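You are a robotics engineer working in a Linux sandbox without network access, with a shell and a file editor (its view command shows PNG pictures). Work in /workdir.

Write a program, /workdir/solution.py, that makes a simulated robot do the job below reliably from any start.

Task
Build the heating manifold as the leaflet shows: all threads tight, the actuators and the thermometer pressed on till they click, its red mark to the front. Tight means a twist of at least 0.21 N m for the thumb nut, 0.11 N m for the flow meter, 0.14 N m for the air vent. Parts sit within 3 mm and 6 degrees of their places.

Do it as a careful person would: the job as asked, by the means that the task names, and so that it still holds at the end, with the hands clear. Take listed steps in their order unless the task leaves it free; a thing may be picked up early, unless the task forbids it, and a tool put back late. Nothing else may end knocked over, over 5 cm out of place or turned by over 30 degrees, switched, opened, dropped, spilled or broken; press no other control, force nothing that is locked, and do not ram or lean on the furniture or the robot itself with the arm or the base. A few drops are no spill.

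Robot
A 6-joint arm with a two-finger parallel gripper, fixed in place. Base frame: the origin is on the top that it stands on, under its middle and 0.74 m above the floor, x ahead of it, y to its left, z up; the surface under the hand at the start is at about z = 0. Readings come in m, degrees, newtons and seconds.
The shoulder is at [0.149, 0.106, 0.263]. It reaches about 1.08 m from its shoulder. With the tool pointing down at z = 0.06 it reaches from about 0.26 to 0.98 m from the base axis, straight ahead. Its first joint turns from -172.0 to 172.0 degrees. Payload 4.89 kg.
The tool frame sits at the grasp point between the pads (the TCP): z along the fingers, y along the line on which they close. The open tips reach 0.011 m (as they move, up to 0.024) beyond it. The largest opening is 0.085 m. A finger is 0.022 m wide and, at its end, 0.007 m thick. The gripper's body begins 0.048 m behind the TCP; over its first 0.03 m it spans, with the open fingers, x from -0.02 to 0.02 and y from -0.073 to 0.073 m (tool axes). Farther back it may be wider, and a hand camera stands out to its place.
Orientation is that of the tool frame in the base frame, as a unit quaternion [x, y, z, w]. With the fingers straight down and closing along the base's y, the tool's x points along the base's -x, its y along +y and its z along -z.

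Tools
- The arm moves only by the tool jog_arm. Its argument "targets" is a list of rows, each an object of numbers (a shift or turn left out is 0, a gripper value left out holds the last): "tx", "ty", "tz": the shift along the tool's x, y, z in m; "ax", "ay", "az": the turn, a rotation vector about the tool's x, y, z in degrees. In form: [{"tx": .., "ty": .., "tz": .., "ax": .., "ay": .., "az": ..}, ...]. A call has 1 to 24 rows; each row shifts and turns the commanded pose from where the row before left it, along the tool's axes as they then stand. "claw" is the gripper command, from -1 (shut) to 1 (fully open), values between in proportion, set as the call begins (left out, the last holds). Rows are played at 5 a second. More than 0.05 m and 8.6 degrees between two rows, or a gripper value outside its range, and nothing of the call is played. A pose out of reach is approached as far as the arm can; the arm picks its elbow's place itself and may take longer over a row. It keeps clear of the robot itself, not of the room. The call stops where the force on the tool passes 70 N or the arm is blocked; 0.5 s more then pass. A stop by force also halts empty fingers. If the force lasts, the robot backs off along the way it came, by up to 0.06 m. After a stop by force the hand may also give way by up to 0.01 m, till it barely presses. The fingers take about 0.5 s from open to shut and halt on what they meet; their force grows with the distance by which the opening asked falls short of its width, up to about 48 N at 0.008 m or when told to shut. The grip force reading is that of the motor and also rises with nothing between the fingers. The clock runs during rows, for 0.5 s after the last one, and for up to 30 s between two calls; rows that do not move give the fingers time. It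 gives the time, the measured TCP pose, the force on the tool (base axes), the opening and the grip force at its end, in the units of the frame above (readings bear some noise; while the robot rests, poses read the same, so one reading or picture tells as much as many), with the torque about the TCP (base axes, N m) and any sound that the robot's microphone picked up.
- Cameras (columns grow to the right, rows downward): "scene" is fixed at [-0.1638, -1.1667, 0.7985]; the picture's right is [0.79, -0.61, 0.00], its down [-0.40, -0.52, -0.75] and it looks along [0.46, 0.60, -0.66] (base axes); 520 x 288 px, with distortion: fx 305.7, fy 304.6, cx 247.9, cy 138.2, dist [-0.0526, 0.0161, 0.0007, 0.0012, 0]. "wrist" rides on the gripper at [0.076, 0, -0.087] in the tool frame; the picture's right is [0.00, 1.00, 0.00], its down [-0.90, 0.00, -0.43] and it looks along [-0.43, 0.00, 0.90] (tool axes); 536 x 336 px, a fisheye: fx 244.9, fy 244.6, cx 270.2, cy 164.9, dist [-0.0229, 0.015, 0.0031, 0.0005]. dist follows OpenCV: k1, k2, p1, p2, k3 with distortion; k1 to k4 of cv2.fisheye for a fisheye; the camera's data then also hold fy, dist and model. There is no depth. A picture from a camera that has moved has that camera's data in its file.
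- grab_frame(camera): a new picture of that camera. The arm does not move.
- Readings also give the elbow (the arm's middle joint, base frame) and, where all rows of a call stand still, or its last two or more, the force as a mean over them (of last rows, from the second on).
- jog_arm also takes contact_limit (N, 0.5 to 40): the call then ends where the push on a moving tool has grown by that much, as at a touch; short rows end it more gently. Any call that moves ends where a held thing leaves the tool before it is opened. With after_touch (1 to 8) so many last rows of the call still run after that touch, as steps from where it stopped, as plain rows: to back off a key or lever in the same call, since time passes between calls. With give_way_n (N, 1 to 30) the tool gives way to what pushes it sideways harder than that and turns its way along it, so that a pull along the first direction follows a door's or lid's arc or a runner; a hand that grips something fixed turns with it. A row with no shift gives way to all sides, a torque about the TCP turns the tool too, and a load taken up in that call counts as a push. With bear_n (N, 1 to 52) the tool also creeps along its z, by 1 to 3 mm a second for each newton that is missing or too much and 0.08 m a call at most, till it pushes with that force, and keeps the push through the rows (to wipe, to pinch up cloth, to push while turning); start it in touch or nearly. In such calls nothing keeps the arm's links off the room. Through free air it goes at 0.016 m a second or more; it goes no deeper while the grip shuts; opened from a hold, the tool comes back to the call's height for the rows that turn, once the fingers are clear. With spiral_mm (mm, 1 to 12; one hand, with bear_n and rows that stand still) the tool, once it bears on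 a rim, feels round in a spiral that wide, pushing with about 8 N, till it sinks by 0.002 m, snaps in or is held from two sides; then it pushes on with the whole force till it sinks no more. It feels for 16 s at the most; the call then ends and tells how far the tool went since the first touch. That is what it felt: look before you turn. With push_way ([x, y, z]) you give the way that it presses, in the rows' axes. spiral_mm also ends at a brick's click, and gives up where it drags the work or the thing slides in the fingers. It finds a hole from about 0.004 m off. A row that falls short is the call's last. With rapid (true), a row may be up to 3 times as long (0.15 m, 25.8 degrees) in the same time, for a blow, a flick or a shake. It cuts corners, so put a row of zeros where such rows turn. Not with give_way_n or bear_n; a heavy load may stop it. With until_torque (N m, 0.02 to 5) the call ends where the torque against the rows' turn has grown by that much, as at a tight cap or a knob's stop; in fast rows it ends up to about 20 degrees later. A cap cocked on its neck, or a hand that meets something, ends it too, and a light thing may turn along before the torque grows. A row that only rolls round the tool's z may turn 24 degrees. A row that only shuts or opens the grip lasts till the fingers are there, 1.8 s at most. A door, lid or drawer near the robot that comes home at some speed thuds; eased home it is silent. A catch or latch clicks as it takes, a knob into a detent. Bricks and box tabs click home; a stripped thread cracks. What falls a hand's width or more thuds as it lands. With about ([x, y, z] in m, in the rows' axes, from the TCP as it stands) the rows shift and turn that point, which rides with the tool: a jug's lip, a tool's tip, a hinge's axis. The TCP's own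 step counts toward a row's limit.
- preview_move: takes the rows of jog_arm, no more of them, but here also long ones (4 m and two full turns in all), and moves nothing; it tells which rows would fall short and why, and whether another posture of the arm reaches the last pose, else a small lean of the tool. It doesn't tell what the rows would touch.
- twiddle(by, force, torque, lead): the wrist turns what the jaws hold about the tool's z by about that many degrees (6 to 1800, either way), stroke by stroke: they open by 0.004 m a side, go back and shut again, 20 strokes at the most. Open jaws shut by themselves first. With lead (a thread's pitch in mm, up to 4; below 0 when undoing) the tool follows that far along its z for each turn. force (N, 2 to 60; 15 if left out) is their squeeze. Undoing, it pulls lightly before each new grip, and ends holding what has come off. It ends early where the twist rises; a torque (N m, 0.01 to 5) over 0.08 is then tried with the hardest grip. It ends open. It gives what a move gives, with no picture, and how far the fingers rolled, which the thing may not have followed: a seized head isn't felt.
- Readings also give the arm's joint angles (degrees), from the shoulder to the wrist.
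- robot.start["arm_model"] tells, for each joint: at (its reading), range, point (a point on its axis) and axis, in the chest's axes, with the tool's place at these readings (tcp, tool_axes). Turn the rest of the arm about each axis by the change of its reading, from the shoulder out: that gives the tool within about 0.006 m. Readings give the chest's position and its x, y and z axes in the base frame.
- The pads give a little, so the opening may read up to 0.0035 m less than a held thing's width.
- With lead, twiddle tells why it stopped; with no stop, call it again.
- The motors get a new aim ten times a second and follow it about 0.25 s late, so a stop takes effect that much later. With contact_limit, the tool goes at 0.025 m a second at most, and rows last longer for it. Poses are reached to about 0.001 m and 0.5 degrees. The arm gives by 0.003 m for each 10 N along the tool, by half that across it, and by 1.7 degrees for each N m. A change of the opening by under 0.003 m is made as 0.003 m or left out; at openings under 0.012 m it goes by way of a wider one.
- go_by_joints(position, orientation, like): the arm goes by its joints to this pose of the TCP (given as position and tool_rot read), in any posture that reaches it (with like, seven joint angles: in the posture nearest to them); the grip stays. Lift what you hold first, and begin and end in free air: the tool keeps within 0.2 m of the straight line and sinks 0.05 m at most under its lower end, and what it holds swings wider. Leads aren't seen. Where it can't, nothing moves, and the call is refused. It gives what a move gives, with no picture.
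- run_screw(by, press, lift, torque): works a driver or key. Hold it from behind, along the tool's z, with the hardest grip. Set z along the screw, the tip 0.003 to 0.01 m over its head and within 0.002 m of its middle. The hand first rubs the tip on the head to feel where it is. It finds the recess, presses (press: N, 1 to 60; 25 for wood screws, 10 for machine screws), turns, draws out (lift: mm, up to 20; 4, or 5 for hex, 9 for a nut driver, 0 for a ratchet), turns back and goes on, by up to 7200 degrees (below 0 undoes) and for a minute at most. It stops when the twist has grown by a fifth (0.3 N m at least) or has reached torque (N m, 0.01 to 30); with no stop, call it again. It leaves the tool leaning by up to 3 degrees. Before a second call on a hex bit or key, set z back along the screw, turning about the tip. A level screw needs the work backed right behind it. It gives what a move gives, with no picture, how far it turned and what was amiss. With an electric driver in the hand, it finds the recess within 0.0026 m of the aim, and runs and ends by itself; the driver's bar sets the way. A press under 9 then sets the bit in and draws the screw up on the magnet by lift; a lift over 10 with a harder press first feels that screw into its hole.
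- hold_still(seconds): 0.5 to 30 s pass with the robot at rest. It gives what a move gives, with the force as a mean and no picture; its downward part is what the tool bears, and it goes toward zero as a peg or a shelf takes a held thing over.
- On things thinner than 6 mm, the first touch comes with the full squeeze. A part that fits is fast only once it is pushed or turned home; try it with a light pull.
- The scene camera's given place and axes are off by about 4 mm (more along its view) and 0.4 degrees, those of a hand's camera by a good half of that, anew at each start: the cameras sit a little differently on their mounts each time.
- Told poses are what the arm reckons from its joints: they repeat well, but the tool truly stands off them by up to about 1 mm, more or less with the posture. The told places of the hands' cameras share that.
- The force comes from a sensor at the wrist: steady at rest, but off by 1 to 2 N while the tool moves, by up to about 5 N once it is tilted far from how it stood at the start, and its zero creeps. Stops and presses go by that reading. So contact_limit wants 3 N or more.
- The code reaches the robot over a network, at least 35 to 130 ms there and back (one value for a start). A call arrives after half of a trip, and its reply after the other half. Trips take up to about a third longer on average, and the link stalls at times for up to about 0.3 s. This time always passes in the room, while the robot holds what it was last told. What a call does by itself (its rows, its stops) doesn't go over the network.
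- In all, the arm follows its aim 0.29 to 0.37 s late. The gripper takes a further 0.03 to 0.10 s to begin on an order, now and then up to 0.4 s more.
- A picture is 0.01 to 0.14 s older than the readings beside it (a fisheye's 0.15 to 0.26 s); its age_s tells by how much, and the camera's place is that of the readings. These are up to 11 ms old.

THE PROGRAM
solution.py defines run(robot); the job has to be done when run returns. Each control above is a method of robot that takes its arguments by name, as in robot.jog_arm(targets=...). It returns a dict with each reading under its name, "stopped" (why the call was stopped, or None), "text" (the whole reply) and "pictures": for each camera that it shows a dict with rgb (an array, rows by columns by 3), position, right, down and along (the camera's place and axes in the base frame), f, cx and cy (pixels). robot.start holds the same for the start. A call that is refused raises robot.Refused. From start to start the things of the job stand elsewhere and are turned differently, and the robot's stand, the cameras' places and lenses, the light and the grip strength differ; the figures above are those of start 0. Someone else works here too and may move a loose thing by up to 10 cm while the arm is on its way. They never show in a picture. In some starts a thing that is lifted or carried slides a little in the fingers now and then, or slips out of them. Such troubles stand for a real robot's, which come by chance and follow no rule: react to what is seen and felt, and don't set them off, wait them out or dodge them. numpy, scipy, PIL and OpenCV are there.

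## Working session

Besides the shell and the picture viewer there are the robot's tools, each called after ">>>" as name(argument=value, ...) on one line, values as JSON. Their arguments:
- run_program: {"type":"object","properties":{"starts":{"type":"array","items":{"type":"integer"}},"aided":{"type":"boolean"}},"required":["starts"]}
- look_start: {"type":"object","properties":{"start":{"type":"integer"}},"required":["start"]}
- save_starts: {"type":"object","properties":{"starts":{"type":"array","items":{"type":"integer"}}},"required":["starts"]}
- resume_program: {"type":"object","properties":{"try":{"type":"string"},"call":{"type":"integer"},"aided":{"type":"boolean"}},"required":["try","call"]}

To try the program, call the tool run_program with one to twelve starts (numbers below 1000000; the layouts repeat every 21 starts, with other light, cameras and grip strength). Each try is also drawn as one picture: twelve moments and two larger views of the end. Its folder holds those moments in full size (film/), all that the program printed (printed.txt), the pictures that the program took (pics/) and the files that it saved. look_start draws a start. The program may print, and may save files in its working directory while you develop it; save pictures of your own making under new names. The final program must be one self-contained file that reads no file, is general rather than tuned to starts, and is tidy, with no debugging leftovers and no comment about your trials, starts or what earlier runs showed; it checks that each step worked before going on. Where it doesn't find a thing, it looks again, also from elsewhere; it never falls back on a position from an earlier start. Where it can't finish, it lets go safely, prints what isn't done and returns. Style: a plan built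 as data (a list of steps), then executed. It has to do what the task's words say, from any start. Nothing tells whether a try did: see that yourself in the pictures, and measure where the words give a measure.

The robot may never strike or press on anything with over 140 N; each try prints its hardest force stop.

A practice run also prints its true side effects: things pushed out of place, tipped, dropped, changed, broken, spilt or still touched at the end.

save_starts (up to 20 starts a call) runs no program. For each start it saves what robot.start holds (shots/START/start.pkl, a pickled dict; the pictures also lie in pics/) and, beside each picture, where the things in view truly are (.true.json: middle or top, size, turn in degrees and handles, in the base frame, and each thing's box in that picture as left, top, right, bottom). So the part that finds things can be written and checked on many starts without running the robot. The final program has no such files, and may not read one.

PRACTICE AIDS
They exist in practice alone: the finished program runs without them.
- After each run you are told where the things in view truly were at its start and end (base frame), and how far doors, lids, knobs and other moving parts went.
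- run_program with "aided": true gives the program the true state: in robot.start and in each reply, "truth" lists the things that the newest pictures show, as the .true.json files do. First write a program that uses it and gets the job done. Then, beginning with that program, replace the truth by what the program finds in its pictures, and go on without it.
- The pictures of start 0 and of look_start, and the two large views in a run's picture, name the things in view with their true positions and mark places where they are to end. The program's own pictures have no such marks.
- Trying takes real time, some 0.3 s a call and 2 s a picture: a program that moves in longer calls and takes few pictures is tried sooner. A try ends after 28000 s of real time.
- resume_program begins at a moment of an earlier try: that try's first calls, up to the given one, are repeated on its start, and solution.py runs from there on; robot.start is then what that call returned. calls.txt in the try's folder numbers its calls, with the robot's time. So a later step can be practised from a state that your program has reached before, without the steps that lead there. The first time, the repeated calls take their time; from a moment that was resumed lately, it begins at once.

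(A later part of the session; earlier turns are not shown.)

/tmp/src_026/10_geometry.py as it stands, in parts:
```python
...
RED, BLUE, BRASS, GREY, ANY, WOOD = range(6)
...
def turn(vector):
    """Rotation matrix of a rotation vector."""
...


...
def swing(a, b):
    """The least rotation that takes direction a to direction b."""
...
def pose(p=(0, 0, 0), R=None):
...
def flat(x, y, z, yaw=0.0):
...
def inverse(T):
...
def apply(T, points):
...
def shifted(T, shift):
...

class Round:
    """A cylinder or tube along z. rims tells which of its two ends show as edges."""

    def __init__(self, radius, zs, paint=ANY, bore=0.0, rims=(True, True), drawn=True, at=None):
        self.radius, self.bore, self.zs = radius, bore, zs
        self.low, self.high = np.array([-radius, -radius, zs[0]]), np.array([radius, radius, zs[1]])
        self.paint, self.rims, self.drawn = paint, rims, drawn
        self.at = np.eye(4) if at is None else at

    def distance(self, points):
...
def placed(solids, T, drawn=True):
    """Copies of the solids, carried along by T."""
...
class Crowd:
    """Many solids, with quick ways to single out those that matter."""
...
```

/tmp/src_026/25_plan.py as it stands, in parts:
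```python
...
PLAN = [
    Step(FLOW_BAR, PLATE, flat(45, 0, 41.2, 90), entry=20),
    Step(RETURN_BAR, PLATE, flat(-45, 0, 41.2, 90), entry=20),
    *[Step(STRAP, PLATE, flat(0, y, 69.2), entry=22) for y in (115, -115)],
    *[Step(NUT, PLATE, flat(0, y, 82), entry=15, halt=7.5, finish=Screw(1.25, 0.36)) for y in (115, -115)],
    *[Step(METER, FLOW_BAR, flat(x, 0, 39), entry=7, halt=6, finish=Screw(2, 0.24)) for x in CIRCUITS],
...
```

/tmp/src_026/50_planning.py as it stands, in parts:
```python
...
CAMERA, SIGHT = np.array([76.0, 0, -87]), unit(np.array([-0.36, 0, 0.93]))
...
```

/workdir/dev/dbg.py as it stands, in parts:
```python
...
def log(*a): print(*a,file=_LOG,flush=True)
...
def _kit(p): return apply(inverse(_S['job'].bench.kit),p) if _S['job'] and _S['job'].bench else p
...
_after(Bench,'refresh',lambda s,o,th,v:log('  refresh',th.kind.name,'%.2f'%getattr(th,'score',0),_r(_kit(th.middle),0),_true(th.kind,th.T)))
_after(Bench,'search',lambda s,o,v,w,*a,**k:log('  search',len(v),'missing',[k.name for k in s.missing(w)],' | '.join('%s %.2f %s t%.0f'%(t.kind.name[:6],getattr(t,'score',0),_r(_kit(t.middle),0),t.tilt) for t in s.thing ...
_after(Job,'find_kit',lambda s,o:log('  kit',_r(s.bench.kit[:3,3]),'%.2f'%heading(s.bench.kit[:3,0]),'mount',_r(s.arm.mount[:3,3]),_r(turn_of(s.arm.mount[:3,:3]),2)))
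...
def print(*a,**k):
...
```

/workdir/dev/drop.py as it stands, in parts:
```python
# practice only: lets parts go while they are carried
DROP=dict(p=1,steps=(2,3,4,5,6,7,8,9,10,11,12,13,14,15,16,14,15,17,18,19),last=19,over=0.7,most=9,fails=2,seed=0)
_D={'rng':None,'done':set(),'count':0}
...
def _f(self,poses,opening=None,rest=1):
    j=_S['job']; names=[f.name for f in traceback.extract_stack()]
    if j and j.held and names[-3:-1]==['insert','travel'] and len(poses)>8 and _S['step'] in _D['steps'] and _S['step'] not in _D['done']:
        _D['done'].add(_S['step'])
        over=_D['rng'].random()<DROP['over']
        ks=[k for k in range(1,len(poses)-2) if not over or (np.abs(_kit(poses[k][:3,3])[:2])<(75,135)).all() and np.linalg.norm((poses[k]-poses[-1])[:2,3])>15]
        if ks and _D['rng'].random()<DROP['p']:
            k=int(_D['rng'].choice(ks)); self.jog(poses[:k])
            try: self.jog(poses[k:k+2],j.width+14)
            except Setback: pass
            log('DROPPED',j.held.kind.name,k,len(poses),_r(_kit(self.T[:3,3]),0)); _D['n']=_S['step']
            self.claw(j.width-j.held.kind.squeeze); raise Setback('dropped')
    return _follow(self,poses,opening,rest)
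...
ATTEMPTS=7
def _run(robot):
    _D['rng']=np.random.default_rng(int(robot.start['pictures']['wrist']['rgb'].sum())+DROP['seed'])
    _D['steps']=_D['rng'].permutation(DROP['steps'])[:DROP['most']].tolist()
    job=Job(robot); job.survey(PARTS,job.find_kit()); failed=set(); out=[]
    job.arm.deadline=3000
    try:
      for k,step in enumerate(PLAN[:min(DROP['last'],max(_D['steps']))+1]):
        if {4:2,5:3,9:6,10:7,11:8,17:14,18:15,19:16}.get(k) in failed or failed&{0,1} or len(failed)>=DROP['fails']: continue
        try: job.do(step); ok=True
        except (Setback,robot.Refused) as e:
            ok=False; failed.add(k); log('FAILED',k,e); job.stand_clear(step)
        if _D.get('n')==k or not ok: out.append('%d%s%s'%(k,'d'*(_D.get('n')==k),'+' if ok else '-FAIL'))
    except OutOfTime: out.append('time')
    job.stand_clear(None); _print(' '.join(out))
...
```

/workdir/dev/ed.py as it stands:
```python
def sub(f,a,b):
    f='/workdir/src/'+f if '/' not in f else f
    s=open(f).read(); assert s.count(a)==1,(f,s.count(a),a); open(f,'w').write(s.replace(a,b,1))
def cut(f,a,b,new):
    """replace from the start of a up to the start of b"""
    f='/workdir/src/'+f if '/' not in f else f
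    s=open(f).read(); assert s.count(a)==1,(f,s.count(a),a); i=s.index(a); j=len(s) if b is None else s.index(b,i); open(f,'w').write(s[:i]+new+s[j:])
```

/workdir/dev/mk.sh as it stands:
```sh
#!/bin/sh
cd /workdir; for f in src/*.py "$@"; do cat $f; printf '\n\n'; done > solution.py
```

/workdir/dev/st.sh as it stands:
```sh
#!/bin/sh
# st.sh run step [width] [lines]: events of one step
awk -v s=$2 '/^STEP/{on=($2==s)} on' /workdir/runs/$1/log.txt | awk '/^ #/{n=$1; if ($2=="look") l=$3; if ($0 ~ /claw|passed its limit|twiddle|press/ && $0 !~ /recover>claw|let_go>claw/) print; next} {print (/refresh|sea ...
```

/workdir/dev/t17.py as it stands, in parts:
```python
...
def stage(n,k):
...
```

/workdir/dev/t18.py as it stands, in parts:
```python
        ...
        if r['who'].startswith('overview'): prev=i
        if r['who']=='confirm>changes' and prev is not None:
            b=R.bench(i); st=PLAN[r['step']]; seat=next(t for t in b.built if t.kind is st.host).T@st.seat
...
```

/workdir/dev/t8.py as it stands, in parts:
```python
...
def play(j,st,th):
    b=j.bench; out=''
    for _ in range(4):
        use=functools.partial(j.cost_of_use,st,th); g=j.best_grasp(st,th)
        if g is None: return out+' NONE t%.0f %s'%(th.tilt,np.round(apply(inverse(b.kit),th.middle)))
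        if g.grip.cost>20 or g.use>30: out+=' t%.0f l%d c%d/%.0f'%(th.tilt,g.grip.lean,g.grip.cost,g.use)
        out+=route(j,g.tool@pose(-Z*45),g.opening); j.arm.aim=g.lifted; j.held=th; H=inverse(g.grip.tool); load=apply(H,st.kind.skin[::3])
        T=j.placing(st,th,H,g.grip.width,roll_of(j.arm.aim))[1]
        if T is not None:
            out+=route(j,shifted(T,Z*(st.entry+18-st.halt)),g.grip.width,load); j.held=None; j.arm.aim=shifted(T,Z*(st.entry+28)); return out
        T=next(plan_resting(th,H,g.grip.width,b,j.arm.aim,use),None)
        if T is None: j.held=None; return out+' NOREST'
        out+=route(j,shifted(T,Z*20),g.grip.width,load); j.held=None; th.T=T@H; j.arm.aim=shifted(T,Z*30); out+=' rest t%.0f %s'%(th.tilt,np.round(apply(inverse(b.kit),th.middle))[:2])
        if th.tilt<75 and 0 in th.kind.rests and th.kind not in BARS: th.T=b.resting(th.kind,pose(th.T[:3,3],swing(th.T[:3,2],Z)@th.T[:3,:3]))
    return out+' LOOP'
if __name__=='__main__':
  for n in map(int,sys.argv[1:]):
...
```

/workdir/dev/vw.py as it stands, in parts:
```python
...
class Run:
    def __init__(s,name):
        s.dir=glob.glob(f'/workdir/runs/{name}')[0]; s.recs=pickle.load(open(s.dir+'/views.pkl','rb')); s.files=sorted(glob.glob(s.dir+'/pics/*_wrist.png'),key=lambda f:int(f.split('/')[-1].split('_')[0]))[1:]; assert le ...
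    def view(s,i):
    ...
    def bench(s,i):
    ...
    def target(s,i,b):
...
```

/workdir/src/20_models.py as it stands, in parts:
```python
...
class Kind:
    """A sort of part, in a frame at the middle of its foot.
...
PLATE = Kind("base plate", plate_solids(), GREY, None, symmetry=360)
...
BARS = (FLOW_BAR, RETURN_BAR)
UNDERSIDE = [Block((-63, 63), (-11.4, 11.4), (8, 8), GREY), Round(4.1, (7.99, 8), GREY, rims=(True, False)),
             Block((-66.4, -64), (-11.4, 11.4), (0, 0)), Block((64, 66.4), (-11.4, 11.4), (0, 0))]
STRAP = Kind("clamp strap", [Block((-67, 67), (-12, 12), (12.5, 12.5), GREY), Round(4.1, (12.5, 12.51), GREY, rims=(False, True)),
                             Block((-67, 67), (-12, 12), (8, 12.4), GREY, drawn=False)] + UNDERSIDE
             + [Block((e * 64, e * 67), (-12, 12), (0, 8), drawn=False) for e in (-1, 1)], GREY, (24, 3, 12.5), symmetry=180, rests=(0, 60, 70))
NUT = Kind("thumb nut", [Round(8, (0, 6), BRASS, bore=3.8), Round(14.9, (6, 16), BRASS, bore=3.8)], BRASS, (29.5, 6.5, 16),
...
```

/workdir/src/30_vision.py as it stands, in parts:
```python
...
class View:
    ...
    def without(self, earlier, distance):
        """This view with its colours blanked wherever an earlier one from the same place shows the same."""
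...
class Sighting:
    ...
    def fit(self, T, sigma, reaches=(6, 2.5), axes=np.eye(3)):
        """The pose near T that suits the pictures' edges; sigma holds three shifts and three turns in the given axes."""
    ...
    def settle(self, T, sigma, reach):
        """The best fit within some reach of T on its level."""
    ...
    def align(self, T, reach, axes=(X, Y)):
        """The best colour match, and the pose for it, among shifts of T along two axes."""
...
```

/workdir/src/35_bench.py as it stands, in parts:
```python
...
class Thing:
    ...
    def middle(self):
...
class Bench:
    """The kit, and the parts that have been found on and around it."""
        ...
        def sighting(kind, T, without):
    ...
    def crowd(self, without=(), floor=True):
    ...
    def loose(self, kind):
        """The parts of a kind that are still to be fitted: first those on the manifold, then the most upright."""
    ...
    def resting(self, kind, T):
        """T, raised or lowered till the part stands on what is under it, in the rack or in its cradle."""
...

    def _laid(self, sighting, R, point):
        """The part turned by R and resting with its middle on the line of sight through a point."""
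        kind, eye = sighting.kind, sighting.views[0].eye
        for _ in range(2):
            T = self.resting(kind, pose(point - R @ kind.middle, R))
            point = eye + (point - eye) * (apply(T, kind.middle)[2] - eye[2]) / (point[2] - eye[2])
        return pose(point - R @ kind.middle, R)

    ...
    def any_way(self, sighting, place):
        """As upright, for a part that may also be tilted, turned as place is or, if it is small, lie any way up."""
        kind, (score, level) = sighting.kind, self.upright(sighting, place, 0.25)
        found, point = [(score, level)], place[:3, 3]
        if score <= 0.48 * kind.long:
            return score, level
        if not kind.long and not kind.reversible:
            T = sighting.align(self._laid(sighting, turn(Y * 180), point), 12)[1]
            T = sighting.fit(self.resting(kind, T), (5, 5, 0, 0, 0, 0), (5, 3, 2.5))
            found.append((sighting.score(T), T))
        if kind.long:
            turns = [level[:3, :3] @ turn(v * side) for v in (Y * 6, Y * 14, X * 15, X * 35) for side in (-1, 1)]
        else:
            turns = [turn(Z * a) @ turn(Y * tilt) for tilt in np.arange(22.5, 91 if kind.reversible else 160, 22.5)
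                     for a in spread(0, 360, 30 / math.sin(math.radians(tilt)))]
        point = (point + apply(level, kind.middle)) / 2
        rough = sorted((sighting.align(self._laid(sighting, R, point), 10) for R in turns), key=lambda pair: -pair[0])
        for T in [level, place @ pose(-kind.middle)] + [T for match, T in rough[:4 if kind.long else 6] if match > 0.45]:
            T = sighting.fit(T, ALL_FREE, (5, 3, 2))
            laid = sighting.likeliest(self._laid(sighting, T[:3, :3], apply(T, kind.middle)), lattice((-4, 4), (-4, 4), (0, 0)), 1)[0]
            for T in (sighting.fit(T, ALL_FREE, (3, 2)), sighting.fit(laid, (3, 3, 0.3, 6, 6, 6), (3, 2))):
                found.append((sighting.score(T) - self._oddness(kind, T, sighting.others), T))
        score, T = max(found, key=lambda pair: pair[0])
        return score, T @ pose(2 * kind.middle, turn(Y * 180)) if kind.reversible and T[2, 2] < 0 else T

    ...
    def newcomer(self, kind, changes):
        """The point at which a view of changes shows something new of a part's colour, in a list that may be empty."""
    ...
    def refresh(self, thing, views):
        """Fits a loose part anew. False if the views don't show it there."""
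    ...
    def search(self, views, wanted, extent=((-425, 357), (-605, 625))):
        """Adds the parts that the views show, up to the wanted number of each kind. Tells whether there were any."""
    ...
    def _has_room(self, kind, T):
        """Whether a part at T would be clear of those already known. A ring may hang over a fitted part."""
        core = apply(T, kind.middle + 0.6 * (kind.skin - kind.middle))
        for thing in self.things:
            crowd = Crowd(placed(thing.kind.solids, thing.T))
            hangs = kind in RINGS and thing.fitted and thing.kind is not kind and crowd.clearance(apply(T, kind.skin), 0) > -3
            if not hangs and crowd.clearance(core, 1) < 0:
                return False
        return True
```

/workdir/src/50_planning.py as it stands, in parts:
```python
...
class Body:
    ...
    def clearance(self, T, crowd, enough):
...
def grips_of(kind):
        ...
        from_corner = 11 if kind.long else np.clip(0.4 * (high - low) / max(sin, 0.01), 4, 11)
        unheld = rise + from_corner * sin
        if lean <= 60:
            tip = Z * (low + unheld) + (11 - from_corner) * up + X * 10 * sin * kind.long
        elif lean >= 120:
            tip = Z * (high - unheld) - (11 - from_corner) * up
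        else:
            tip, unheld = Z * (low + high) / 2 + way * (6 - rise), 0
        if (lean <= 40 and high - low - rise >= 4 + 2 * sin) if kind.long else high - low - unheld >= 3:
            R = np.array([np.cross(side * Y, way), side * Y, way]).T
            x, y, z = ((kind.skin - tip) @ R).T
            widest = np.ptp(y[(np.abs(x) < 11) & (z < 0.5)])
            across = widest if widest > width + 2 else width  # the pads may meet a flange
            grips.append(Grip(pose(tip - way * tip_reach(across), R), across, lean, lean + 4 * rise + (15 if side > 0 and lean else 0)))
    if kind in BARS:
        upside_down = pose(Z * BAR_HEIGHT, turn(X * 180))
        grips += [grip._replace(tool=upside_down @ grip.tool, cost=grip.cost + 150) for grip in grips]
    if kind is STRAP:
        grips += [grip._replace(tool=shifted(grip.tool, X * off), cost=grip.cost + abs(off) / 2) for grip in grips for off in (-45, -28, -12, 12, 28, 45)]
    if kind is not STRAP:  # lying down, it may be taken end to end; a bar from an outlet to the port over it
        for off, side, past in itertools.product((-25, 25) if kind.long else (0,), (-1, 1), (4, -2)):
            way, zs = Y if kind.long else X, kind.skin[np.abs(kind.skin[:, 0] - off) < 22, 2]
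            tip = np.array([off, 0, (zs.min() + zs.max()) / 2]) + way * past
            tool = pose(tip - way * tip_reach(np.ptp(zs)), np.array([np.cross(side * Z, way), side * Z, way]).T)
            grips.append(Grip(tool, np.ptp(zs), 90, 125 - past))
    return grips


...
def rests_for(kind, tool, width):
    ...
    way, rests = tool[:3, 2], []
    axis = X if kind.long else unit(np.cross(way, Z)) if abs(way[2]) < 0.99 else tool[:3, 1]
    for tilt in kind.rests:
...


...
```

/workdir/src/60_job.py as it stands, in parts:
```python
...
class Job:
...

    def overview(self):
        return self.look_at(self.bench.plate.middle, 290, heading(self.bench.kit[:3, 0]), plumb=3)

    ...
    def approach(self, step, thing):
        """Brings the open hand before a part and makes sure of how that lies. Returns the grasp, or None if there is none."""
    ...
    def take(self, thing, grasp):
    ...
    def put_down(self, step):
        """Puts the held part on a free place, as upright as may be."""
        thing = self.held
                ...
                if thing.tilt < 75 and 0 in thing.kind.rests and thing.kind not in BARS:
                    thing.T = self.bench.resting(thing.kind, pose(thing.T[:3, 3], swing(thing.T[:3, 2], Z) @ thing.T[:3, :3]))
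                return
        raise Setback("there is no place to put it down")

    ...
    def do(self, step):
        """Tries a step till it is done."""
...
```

View /workdir/v/s0.png

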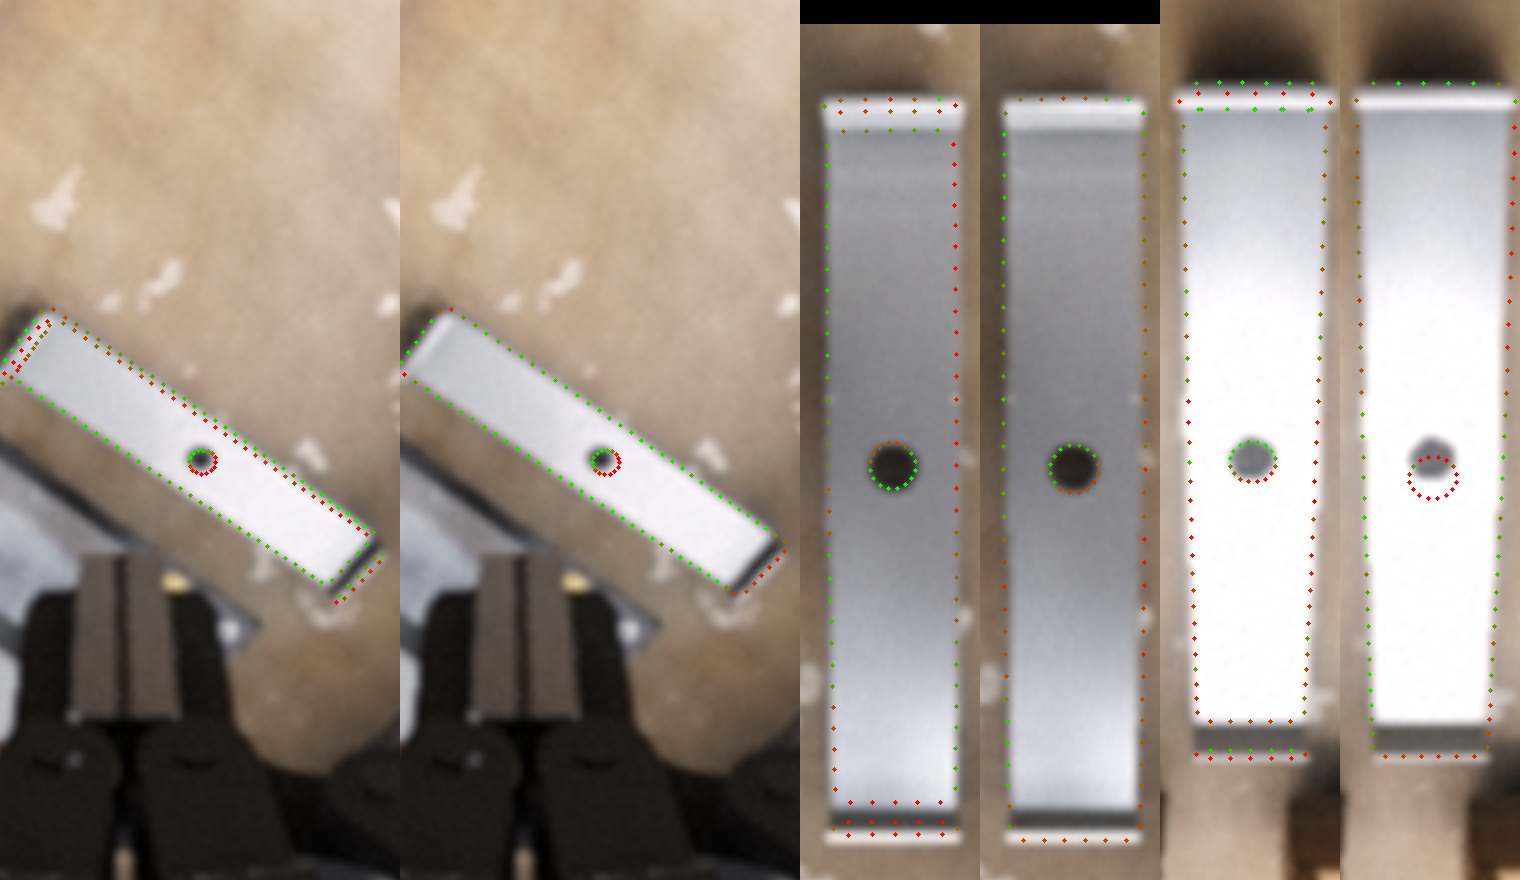

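```bash
cd /workdir/dev; cat > e.py <<'EOF'
from ed import *
cut('20_models.py','UNDERSIDE = [','STRAP = Kind(','''UNDERSIDE = [Underside((-63.9, 63.9), (-12, 12), (8, 8), GREY), Round(4.1, (7.99, 8), GREY, rims=(True, False)),
             Underside((-67, -64), (-12, 12), (0, 0)), Underside((64, 67), (-12, 12), (0, 0))]
''')
sub('10_geometry.py','''class Round:
''','''class Underside(Block):
    """A face that lends its edges only to views from below."""

    def edges(self, eye, gap):
        return super().edges(eye, gap) if eye[2] < self.low[2] else (np.empty((0, 3)), np.empty((0, 3)))


class Round:
''')
EOF
python e.py; export OMP_NUM_THREADS=1; python t19.py '026*' >/tmp/a.txt & python t19.py '025*' > /tmp/b.txt; wait; cat /tmp/a.txt /tmp/b.txt | sed 's/ | / /g; s/ 0\./ ./g; s/-0\./-./g'
```

```text
026_start40 t5 .69-.04 t5 .76-.09 t0 .84-.20 t5 .76-.08 t5 .83-.08
026_start42 t0 .89-.21 t6 .80-.07 t6 .79-.09
026_start43 t0 .91-.19 t0 .83-.21 t5 .81-.10 t5 .82-.11 t0 .82-.17 t0 .67-.09 t0 .66-.03 t0 .68-.03
026_start44 t0 .89-.18 t5 .84-.09 t5 .87-.11 t12 .79-.05 t12 .78-.06
026_start45 t0 .89-.20 t5 .79-.06 t5 .83-.11 t19 .80-.06 t19 .85-.12
026_start47 t0 .88-.19 t0 .87-.18 t5 .81-.10 t5 .82-.11
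026_start48 t0 .88-.18 t0 .84-.18 t14 .47-.01 t14 .46-.01 t14 .47-.01 t14 .57-.01 t14 .61-.03 t0 .60+0.03 t0 .81-.14
026_start51 t5 .73-.13 t5 .67-.16 t5 .64-.05 t5 .70-.05 t180 .73+0.01 t180 .78-.04 t180 .71+0.10 t0 .69-.05 t180 .67+0.07 t180 .67+0.03
025_start18 t0 .86-.18 t5 .81-.08 t5 .82-.08
025_start23 t0 .85-.16 t5 .78-.02 t5 .85-.10
025_start24 t0 .90-.19 t5 .80-.08 t5 .85-.10
025_start25 t6 .77-.09 t6 .79-.11
025_start26 t0 .85-.18 t5 .80-.10 t5 .80-.10
025_start27 t0 .83-.14 t0 .82-.19
025_start28 t0 .81-.18 t8 .72-.07 t8 .80-.08
025_start30 t5 .71-.03 t5 .81-.12
025_start33 t0 .84-.14 t5 .77-.08 t5 .78-.09
025_start34 t5 .73-.03 t5 .79-.12 t5 .80-.13 t5 .75-.16 t5 .78-.21 t5 .81-.15 t5 .82-.17
025_start38 t0 .86-.18 t5 .72-.09
025_start39 t0 .90-.19 t5 .88-.11 t5 .88-.10
```

```bash
cd /workdir/dev; cat > e.py <<'EOF'
from ed import *
sub('20_models.py','symmetry=180, rests=(0, 60, 70))','symmetry=180, rests=(0, 60, 180))')
sub('35_bench.py','''        if not kind.long and not kind.reversible:
            T = sighting.align(self._laid(sighting, turn(Y * 180), point), 12)[1]
            T = sighting.fit(self.resting(kind, T), (5, 5, 0, 0, 0, 0), (5, 3, 2.5))
''','''        if not kind.reversible:
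            T = sighting.align(self._laid(sighting, level[:3, :3] @ turn(Y * 180), point), 12)[1]
            T = sighting.settle(self.resting(kind, T), (3, 3, 0, 0, 0, 5), 6) if kind.long else T
            T = sighting.fit(self.resting(kind, T), (5, 5, 0, 0, 0, 5 * kind.long), (2.5,) if kind.long else (5, 3, 2.5))
''')
sub('35_bench.py','''"""As upright, for a part that may also be tilted, turned as place is or, if it is small, lie any way up."""''','''"""As upright, for a part that may also be tilted, upside down, turned as place is or, if it is small, lie any way up."""''')
sub('50_planning.py','''        if (lean <= 40 and high - low - rise >= 4 + 2 * sin) if kind.long else high - low - unheld >= 3:
''','''        from_below = kind is STRAP and lean in (120, 180) and rise < 2
        if (from_below or lean <= 40 and high - low - rise >= 4 + 2 * sin) if kind.long else high - low - unheld >= 3:
''')
sub('50_planning.py','''    if kind is STRAP:
        grips += [grip._replace(tool=shifted(grip.tool, X * off), cost=grip.cost + abs(off) / 2) for grip in grips for off in (-45, -28, -12, 12, 28, 45)]
    if kind is not STRAP:  # lying down''','''    if kind is STRAP:  # to be turned over, it is held by one end
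        grips = [grip._replace(tool=shifted(grip.tool, X * off), cost=grip.cost + abs(off) / 2)
                 for grip in grips for off in ((-52,) if grip.lean == 120 else (0, -12, 12, -28, 28, -45, 45))]
    else:  # lying down''')
sub('50_planning.py','axis = X if kind.long else','axis = X if kind in BARS else')
sub('60_job.py','''                    thing.T = self.bench.resting(thing.kind, pose(thing.T[:3, 3], swing(thing.T[:3, 2], Z) @ thing.T[:3, :3]))
''','''                    thing.T = self.bench.righted(thing.kind, thing.T)
''')
sub('35_bench.py','''    def _laid(self''','''    def righted(self, kind, T):
        """Where a part that was let go at a tilt comes to stand."""
        points = apply(T, kind.skin)
        foot = points[points[:, 2] < points[:, 2].min() + 0.5].mean(0)
        return self.resting(kind, pose(foot, swing(T[:3, 2], Z)) @ shifted(T, -foot))

    def _laid(self''')
sub('/workdir/dev/t8.py','th.T=b.resting(th.kind,pose(th.T[:3,3],swing(th.T[:3,2],Z)@th.T[:3,:3]))','th.T=b.righted(th.kind,th.T)')
EOF
python e.py; cat > e.py <<'EOF'
from t17 import *
from vw import Run
if sys.argv[1]=='a':
  R=Run('026_start51')
  for l in ((31,),(38,),(39,),(29,30),(36,37)):
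    i=l[-1]; b=R.bench(i+1); th=R.target(i+1,b); ok=b.refresh(th,[R.view(k) for k in l]); print(l,ok,'%.2f t%.0f'%(th.score,th.tilt))
rng=np.random.default_rng(len(sys.argv[1]))
for n in ((1,4) if sys.argv[1]=='a' else (9,2)):
  for _ in range(5):
    b,j=stage(n,3); th=b.loose(STRAP)[0]
    while True:
        p=(rng.uniform(-160,160),rng.uniform(-200,400),20); th.T=b.resting(STRAP,b.kit@flat(*p,rng.uniform(0,180))@pose(R=turn(X*180)))
        if th.middle[2]<19 and b.crowd(without=[th],floor=False).clearance(apply(th.T,STRAP.skin),2)>0.5: break
    t=time.time(); print(n,np.round(p),play(j,PLAN[3],th),'%.0fs'%(time.time()-t),flush=True)
EOF
export OMP_NUM_THREADS=1; timeout 500 python e.py a >/tmp/a.txt 2>&1 & timeout 500 python e.py bb > /tmp/b.txt 2>&1; wait; cat /tmp/a.txt /tmp/b.txt
```

```text
(31,) True 0.81 t180
(38,) True 0.73 t180
(39,) True 0.65 t5
(29, 30) True 0.74 t180
(36, 37) True 0.76 t180
1 [  4. 370.  20.]  t180 l120 c167/138 rest t60 [250. 450.] 0s
1 [144. -13.  20.]  t180 l180 c186/240 rest t180 [250. 450.] t180 l120 c167/138 rest t60 [250. 450.] 1s
1 [-151.  252.   20.]  NONE t180 [-151.  252.   18.] 0s
1 [ 89. 168.  20.]  t180 l180 c200/240 rest t180 [250. 450.] t180 l120 c167/138 rest t60 [250. 450.] 1s
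1 [-147.  117.   20.]  t180 l180 c186/240 rest t180 [250. 475.] t180 l120 c167/138 rest t60 [250. 450.] 1s
4 [ 148. -110.   20.]  t180 l180 c186/240 rest t180 [250. 475.] t180 l120 c167/138 rest t60 [225. 500.] 1s
4 [126.  54.  20.]  t180 l180 c186/240 rest t180 [250. 475.] t180 l120 c167/138 rest t60 [225. 500.] 1s
4 [-152.  204.   20.]  t180 l180 c186/240 rest t180 [225. 500.] t180 l120 c152/138 rest t60 [225. 500.] 1s
4 [118. 179.  20.]  t180 l180 c186/240 rest t180 [225. 500.] t180 l120 c167/138 rest t60 [225. 500.] 1s
4 [ 28. 304.  20.]  t180 l180 c186/240 rest t180 [225. 500.] t180 l120 c167/138 rest t60 [225. 500.] 1s
9 [ 43. 380.  20.]  t180 l180 c186/240 rest t180 [-300.    0.] t180 l120 c167/138 rest t60 [-300.    0.] 1s
9 [  4. 335.  20.]  t180 l180 c186/240 rest t180 [-300.    0.] t180 l120 c167/138 rest t60 [-300.    0.] 1s
9 [-58. 355.  20.]  t180 l120 c167/138 NOROUTE rest t60 [-300.    0.] 1s
9 [-20. 335.  20.]  t180 l180 c192/240 rest t180 [-300.    0.] t180 l120 c167/138 rest t60 [-300.    0.] 1s
9 [-14. 339.  20.]  t180 l180 c186/240 rest t180 [-300.    0.] t180 l120 c167/138 rest t60 [-300.    0.] 1s
2 [-37. 384.  20.]  NONE t180 [-37. 384.  18.] 0s
2 [-128.   70.   20.]  t180 l120 c167/138 NOROUTE rest t60 [250. 450.] 1s
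2 [  2. 379.  20.]  t180 l120 c167/138 rest t60 [250. 450.] 0s
2 [-65. 356.  20.]  t180 l120 c167/138 rest t60 [250. 450.] 0s
2 [-144.   34.   20.]  t180 l120 c167/138 NOSKIRT rest t60 [250. 450.] 1s
```

```bash
cd /workdir/dev; cat > e.py <<'EOF'
from ed import *
sub('35_bench.py','''            if not hangs and crowd.clearance(core, 1) < 0:
                return False
        return True''','''            if not hangs and crowd.clearance(core, 1) < 0:
                return False
        return Crowd(placed(PLATE.solids, self.plate.T)).clearance(core, 1) > -2''')
EOF
python e.py; cat > t20.py <<'EOF'
# replay every find_again search of some runs
from vw import *
import glob
def replay(name,verbose=False):
    R=Run(name); prev=None
    for i,r in enumerate(R.recs):
        if r['who'].startswith('overview') or r['who']=='confirm>changes' and i+1<len(R.recs) and R.recs[i+1]['step']!=r['step']: prev=i
        if r['who'].endswith('find_again>changes'):
            l=[k for k in (i+1,i+2) if k<len(R.recs) and 'find_again>look_around' in R.recs[k]['who']]
            b=R.bench(l[0] if l else i+1); kind=PLAN[r['step']].kind
            if not l or len([t for t in b.things if t.kind is kind])>=WANT[kind]: continue
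            ch=[R.view(i).without(R.view(prev),280)]; spot=(b.newcomer(kind,ch) or [apply(R.recs[l[0]]['tool'],CAMERA+290*SIGHT)])[0]; x,y=apply(inverse(b.kit),spot)[:2]; n=len(b.things)
            b.search(ch+[R.view(k) for k in l],{kind:WANT[kind]},((x-200,x+200),(y-200,y+200)))
            tr=[t for k in [i]+l for t in R.recs[k]['truth'] if t['name']==kind.name]; out=[]
            for th in b.things[n:]:
                t=min(tr,key=lambda t:np.linalg.norm(np.array(t['centre'])*1000-th.middle),default=None)
                out.append('%.2f %s t%.0f'%(th.score,np.round(apply(inverse(b.kit),th.middle)),th.tilt)+(' d%.0f/t%s'%(np.linalg.norm(np.array(t['centre'])*1000-th.middle),t['tilt']) if t else ''))
            print(name[-7:],i,kind.name[:7],np.round([x,y]),out,flush=True)
if __name__=='__main__':
  for d in sorted(glob.glob('/workdir/runs/'+sys.argv[1])): replay(d.split('/')[-1])
EOF
export OMP_NUM_THREADS=1; timeout 550 python t20.py '026_start4[0-4]' >/tmp/a.txt 2>&1 & timeout 550 python t20.py '026_start[45][15-9]' > /tmp/b.txt 2>&1; wait; cat /tmp/a.txt /tmp/b.txt
```

```text
start40 30 clamp s [ -4. 103.] ['0.55 [-11.  68.  95.] t0 d27/t11']
start40 100 thumb n [35. -6.] ['0.71 [34. -5. 91.] t90 d1/t90']
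start42 38 thumb n [ -3. 258.] ['0.85 [ -3. 249.  20.] t0 d0/t0']
start42 42 thumb n [  1. 117.] ['0.76 [ -2. 110. 106.] t0 d1/t1']
start42 58 flow me [ -30. -182.] ['0.56 [ -23. -168.   43.] t24 d14/t76']
start42 64 flow me [ -30. -182.] []
start42 73 flow me [ -29. -182.] ['0.57 [ -25. -169.   44.] t15 d12/t58']
start42 134 lock ri [17. 17.] ['0.72 [14. -3. 27.] t0 d1/t180']
start42 146 air ven [  92. -173.] ['0.61 [  76. -157.   33.] t117']
Traceback (most recent call last):
  File "/workdir/dev/t20.py", line 20, in <module>
    for d in sorted(glob.glob('/workdir/runs/'+sys.argv[1])): replay(d.split('/')[-1])
                                                              ~~~~~~^^^^^^^^^^^^^^^^^^
  File "/workdir/dev/t20.py", line 10, in replay
    b=R.bench(l[0] if l else i+1); kind=PLAN[r['step']].kind
  File "/workdir/dev/vw.py", line 13, in bench
    r=s.recs[i]; b=Bench(r['kit']); b.move_manifold(r["plate"]@inverse(b.plate.T))
      ~~~~~~^^^
IndexError: list index out of range
start45 17 return  [  9. 325.] ['0.69 [  8. 325.  60.] t0 d13/t0']
start45 31 clamp s [ -4. -16.] ['0.80 [ 29. -10.  89.] t17 d4/t19']
start45 41 thumb n [ 1. 47.] ['0.75 [-1. 45. 24.] t0 d0/t0']
start45 87 flow me [115. -44.] ['0.80 [115. -43.  22.] t90 d1/t90']
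start47 22 clamp s [-83. 405.] ['0.83 [-83. 405.  18.] t0 d1/t0']
start47 130 lock ri [-161.  -62.] ['0.78 [-232.  -98.   11.] t0 d1/t0']
start47 146 thermom [101. -87.] ['0.76 [ 89. -80.  29.] t0']
start47 163 adapter [  40. -114.] ['0.71 [ -5. -64.  36.] t177 d2/t180']
start48 25 clamp s [ 16. 104.] ['0.59 [38. 90. 93.] t6 d17/t14']
start48 166 adapter [ -10. -182.] ['0.67 [  -5. -165.   38.] t136 d3/t137']
start48 172 adapter [ -12. -173.] ['0.74 [-278.   -2.    6.] t0 d3/t0']
start48 196 valve a [-55. -59.] ['0.65 [-196. -165.   28.] t152 d7/t180']
start48 200 valve a [  89. -401.] ['0.80 [  91. -403.   37.] t0 d95/t0']
start48 208 valve a [  76. -367.] ['0.64 [  87. -392.   37.] t0 d369/t180']
start51 28 clamp s [ -1. 184.] ['0.74 [ 35. 184.  18.] t180 d1/t180']
start51 35 clamp s [ 34. 184.] ['0.76 [ 23. 284.  18.] t180 d1/t180']
start51 54 flow me [ 18. -59.] ['0.61 [ 13. -59.  46.] t0 d3/t2']
```

```bash
cd /workdir/dev; ./st.sh 026_start48 17 150 36; ./st.sh 026_start48 18 150 14;  ./st.sh 026_start42 6 150 30
```

```text
STEP 17 valve actuator cpu 341
 v195 r 0.77 [-89,-400,37] true-est [-0.7,-0.3,0.8] tilt 0/0
 #878 t1769 take>claw [-89.6,-397.2,62.5] r152 l6 F [0,0,0] w42.4/32 
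 took lean 6 cost 6 in hand [-2.5,0,50.5]
DROPPED valve actuator 14 22 [-57,-58,195]
 #883 t1776 insert>travel>claw [-56.8,-57.9,195.1] r157 l6 F [0,-1,0] w34.4/0 
!! dropped
 newcomer []
 v198 search 3 missing [] valve 0.78 [91,-401,37] t0 | valve 0.72 [-4,-415,37] t0 | valve 0.65 [-196,-165,28] t151
 v199 r 0.77 [90,-400,37] true-est [-93.7,-15.5,0.8] tilt 0/0
 #902 t1806 take>claw [83.8,-394.3,63.8] r147 l20 F [0,-1,1] w42.8/33 
!! it slipped in the fingers
!! it slipped out of the fingers
 newcomer []
 v202 search 3 missing [] valve 0.72 [-4,-415,37] t0 | valve 0.65 [-196,-165,28] t151 | valve 0.80 [91,-403,37] t0
 v203 r 0.77 [-4,-415,37] true-est [-0.1,-0.6,0.8] tilt 0/0
 #924 t1835 take>claw [-7.8,-407.6,63.9] r157 l20 F [0,-2,1] w42.8/32 
 took lean 20 cost 20 in hand [-10,0,51.5]
 hold [-9.7,-0.3,50.3] lean 19.7 true-est [0.1,-0.2,-0.8] tilt 0/0
 host True [-45.24,1.24,41.2] 89.81 true-est [-0.1,-0.6,-2] tilt 0/0
 #934 t1850 press>press [-49.2,32.5,133.9] r157 l20 F [0,1,16] w42.8/33 
 #936 t1854 press>let_go>withdraw [-48.9,33.3,171.2] r157 l20 F [0,-1,0] w51.6/0 
 #937 t1854 press>let_go>withdraw>steer [-49.4,32.6,178.8] r157 l20 F [0,-2,0] w51.6/0 
 #939 t1856 press>reach_down>travel [-45.4,25.6,191.9] r157 l1 F [1,-1,0] w0.0/32 
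 #940 t1858 press>reach_down>advance>feel_to [-45.4,26.2,176.4] r157 l0 F [1,0,0] w0.0/32 
 #941 t1860 press>reach_down>advance>feel_to [-44.8,26.3,157.4] r157 l0 F [1,0,3] w0.0/31 
 #942 t1862 press>press [-44.8,26.6,156.2] r157 l0 F [-1,6,25] w0.0/31 heard: snap
 #943 t1863 press>withdraw [-44.9,26.6,180.1] r157 l0 F [0,-1,-1] w0.0/32 
 #944 t1864 press>withdraw>steer [-44.7,25.4,192.3] r157 l0 F [0,0,0] w0.0/32 
 confirm 0.74 true-est [-0.2,-0.6,0.6] tilt 0/0 
STEP 18 valve actuator cpu 349
 v207 r 0.74 [90,-402,37] true-est [-290.8,241.2,-11.2] tilt 0/180
 #958 t1881 take>claw [84.8,-397,63.5] r147 l20 F [0,-1,2] w42.8/32 
 took lean 20 cost 20 in hand [-10.6,0,50.9]
DROPPED valve actuator 4 22 [72,-361,196]
 #963 t1886 insert>travel>claw [72.3,-360.8,196.2] r148 l20 F [0,-2,0] w34.8/0 
!! dropped
 newcomer []
 v210 search 3 missing [] valve 0.65 [-196,-165,28] t151 | valve 0.64 [87,-392,37] t0
 v211 r 0.80 [87,-393,37] true-est [-287.6,231.5,-11.2] tilt 0/180
 #984 t1919 take>claw [81.5,-387.5,63.2] r147 l20 F [0,-1,1] w42.8/31 
 took lean 20 cost 20 in hand [-10.6,0,50.6]
 hold [-10.1,-0.2,50.3] lean 20.0 true-est [-0.3,49.8,-30.4] tilt 0/0
 host True [-45.18,1,41.2] 89.77 true-est [-0.2,-1.4,-2] tilt 0/0
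STEP 6 flow meter cpu 35
 v49 r 0.84 [-121,-195,49] true-est [0.1,-0.6,0.5] tilt 0/0
 #260 t686 take>claw [-120.5,-195.4,66.4] r60 l0 F [0,0,0] w20.8/52 
 took lean 0 cost 0 in hand [0.3,0,47.5]
 hold [-0.6,-0.1,48] lean 0.7 true-est [-0.4,-0.5,0.3] tilt 1/1
 host True [44.78,-0.44,41.2] 89.96 true-est [0.2,-0.2,-0.2] tilt 0/0
 #269 t705 insert>feel_round>press [45.3,24.9,133.6] r-57 l1 F [-1,1,8] w20.8/52 the tool went since the first touch: [-0.0001,0.0001,0] ; stopped in 
 #270 t759 screw>twiddle [44.8,24.8,128.5] r123 l1 F [0,0,0] w31.7/0 fingers rolled: 900.0 ; strokes: 6
 #271 t784 screw>twiddle [44.9,24.5,127.7] r83 l1 F [-1,0,0] w31.7/0 fingers rolled: 157.0 ; strokes: 3 ; stopped: the twist at the wrist rose to the 
 #272 t785 screw>claw [44.9,24.5,127.7] r83 l1 F [-1,0,0] w31.7/0 
 confirm 0.67 true-est [0.2,-0.2,0.2] tilt 0/0 
```

```bash
cd /workdir/dev; cat > e.py <<'EOF'
from ed import *
f='/workdir/dev/drop.py'
sub(f,'over=0.7,most=9,fails=2,seed=0)','over=0.35,most=9,fails=2,seed=0,flip=0.6)')
sub(f,"(np.abs(_kit(poses[k][:3,3])[:2])<(75,135)).all() and np.linalg.norm((poses[k]-poses[-1])[:2,3])>15]","(np.abs(_kit(poses[k][:3,3])[:2])<(110,160)).all()]")
sub(f,"for k in range(1,len(poses)-2)","for k in range(1,len(poses)-1)")
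sub(f,'''        try: job.do(step); ok=True
''','''        try:
            if k==3 and _D['rng'].random()<DROP['flip']: _flip(job,step); out.append('flip')
            job.do(step); ok=True
''')
sub(f,'''def _run(robot):''','''def _flip(job,step):
    th=job.bench.loose(STRAP)[0]; F=pose(STRAP.middle,turn(X*180))@pose(-STRAP.middle); old=Bench.refresh; log('STEP 30 flip'); _S['step']=3
    def lie(s,t,v):
        t.T=t.T@F; ok=old(s,t,v); t.T=t.T@F; return ok
    try:
        for _ in range(3):
            th.T=th.T@F; Bench.refresh=lie; g=job.approach(step,th); Bench.refresh=old
            if g is None: th.T=th.T@F; return
            job.take(th,g); job.put_down(step); th.T=th.T@F
            if g.grip.lean==120: th.T=th.T@F; return
    except Setback as e: log('flip failed',e)
    finally: Bench.refresh=old
def _run(robot):''')
EOF
python e.py; ./mk.sh dev/dbg.py dev/drop.py; cd ..; python -c "import solution"; rm -f log.txt
```

```text
(no output)
```

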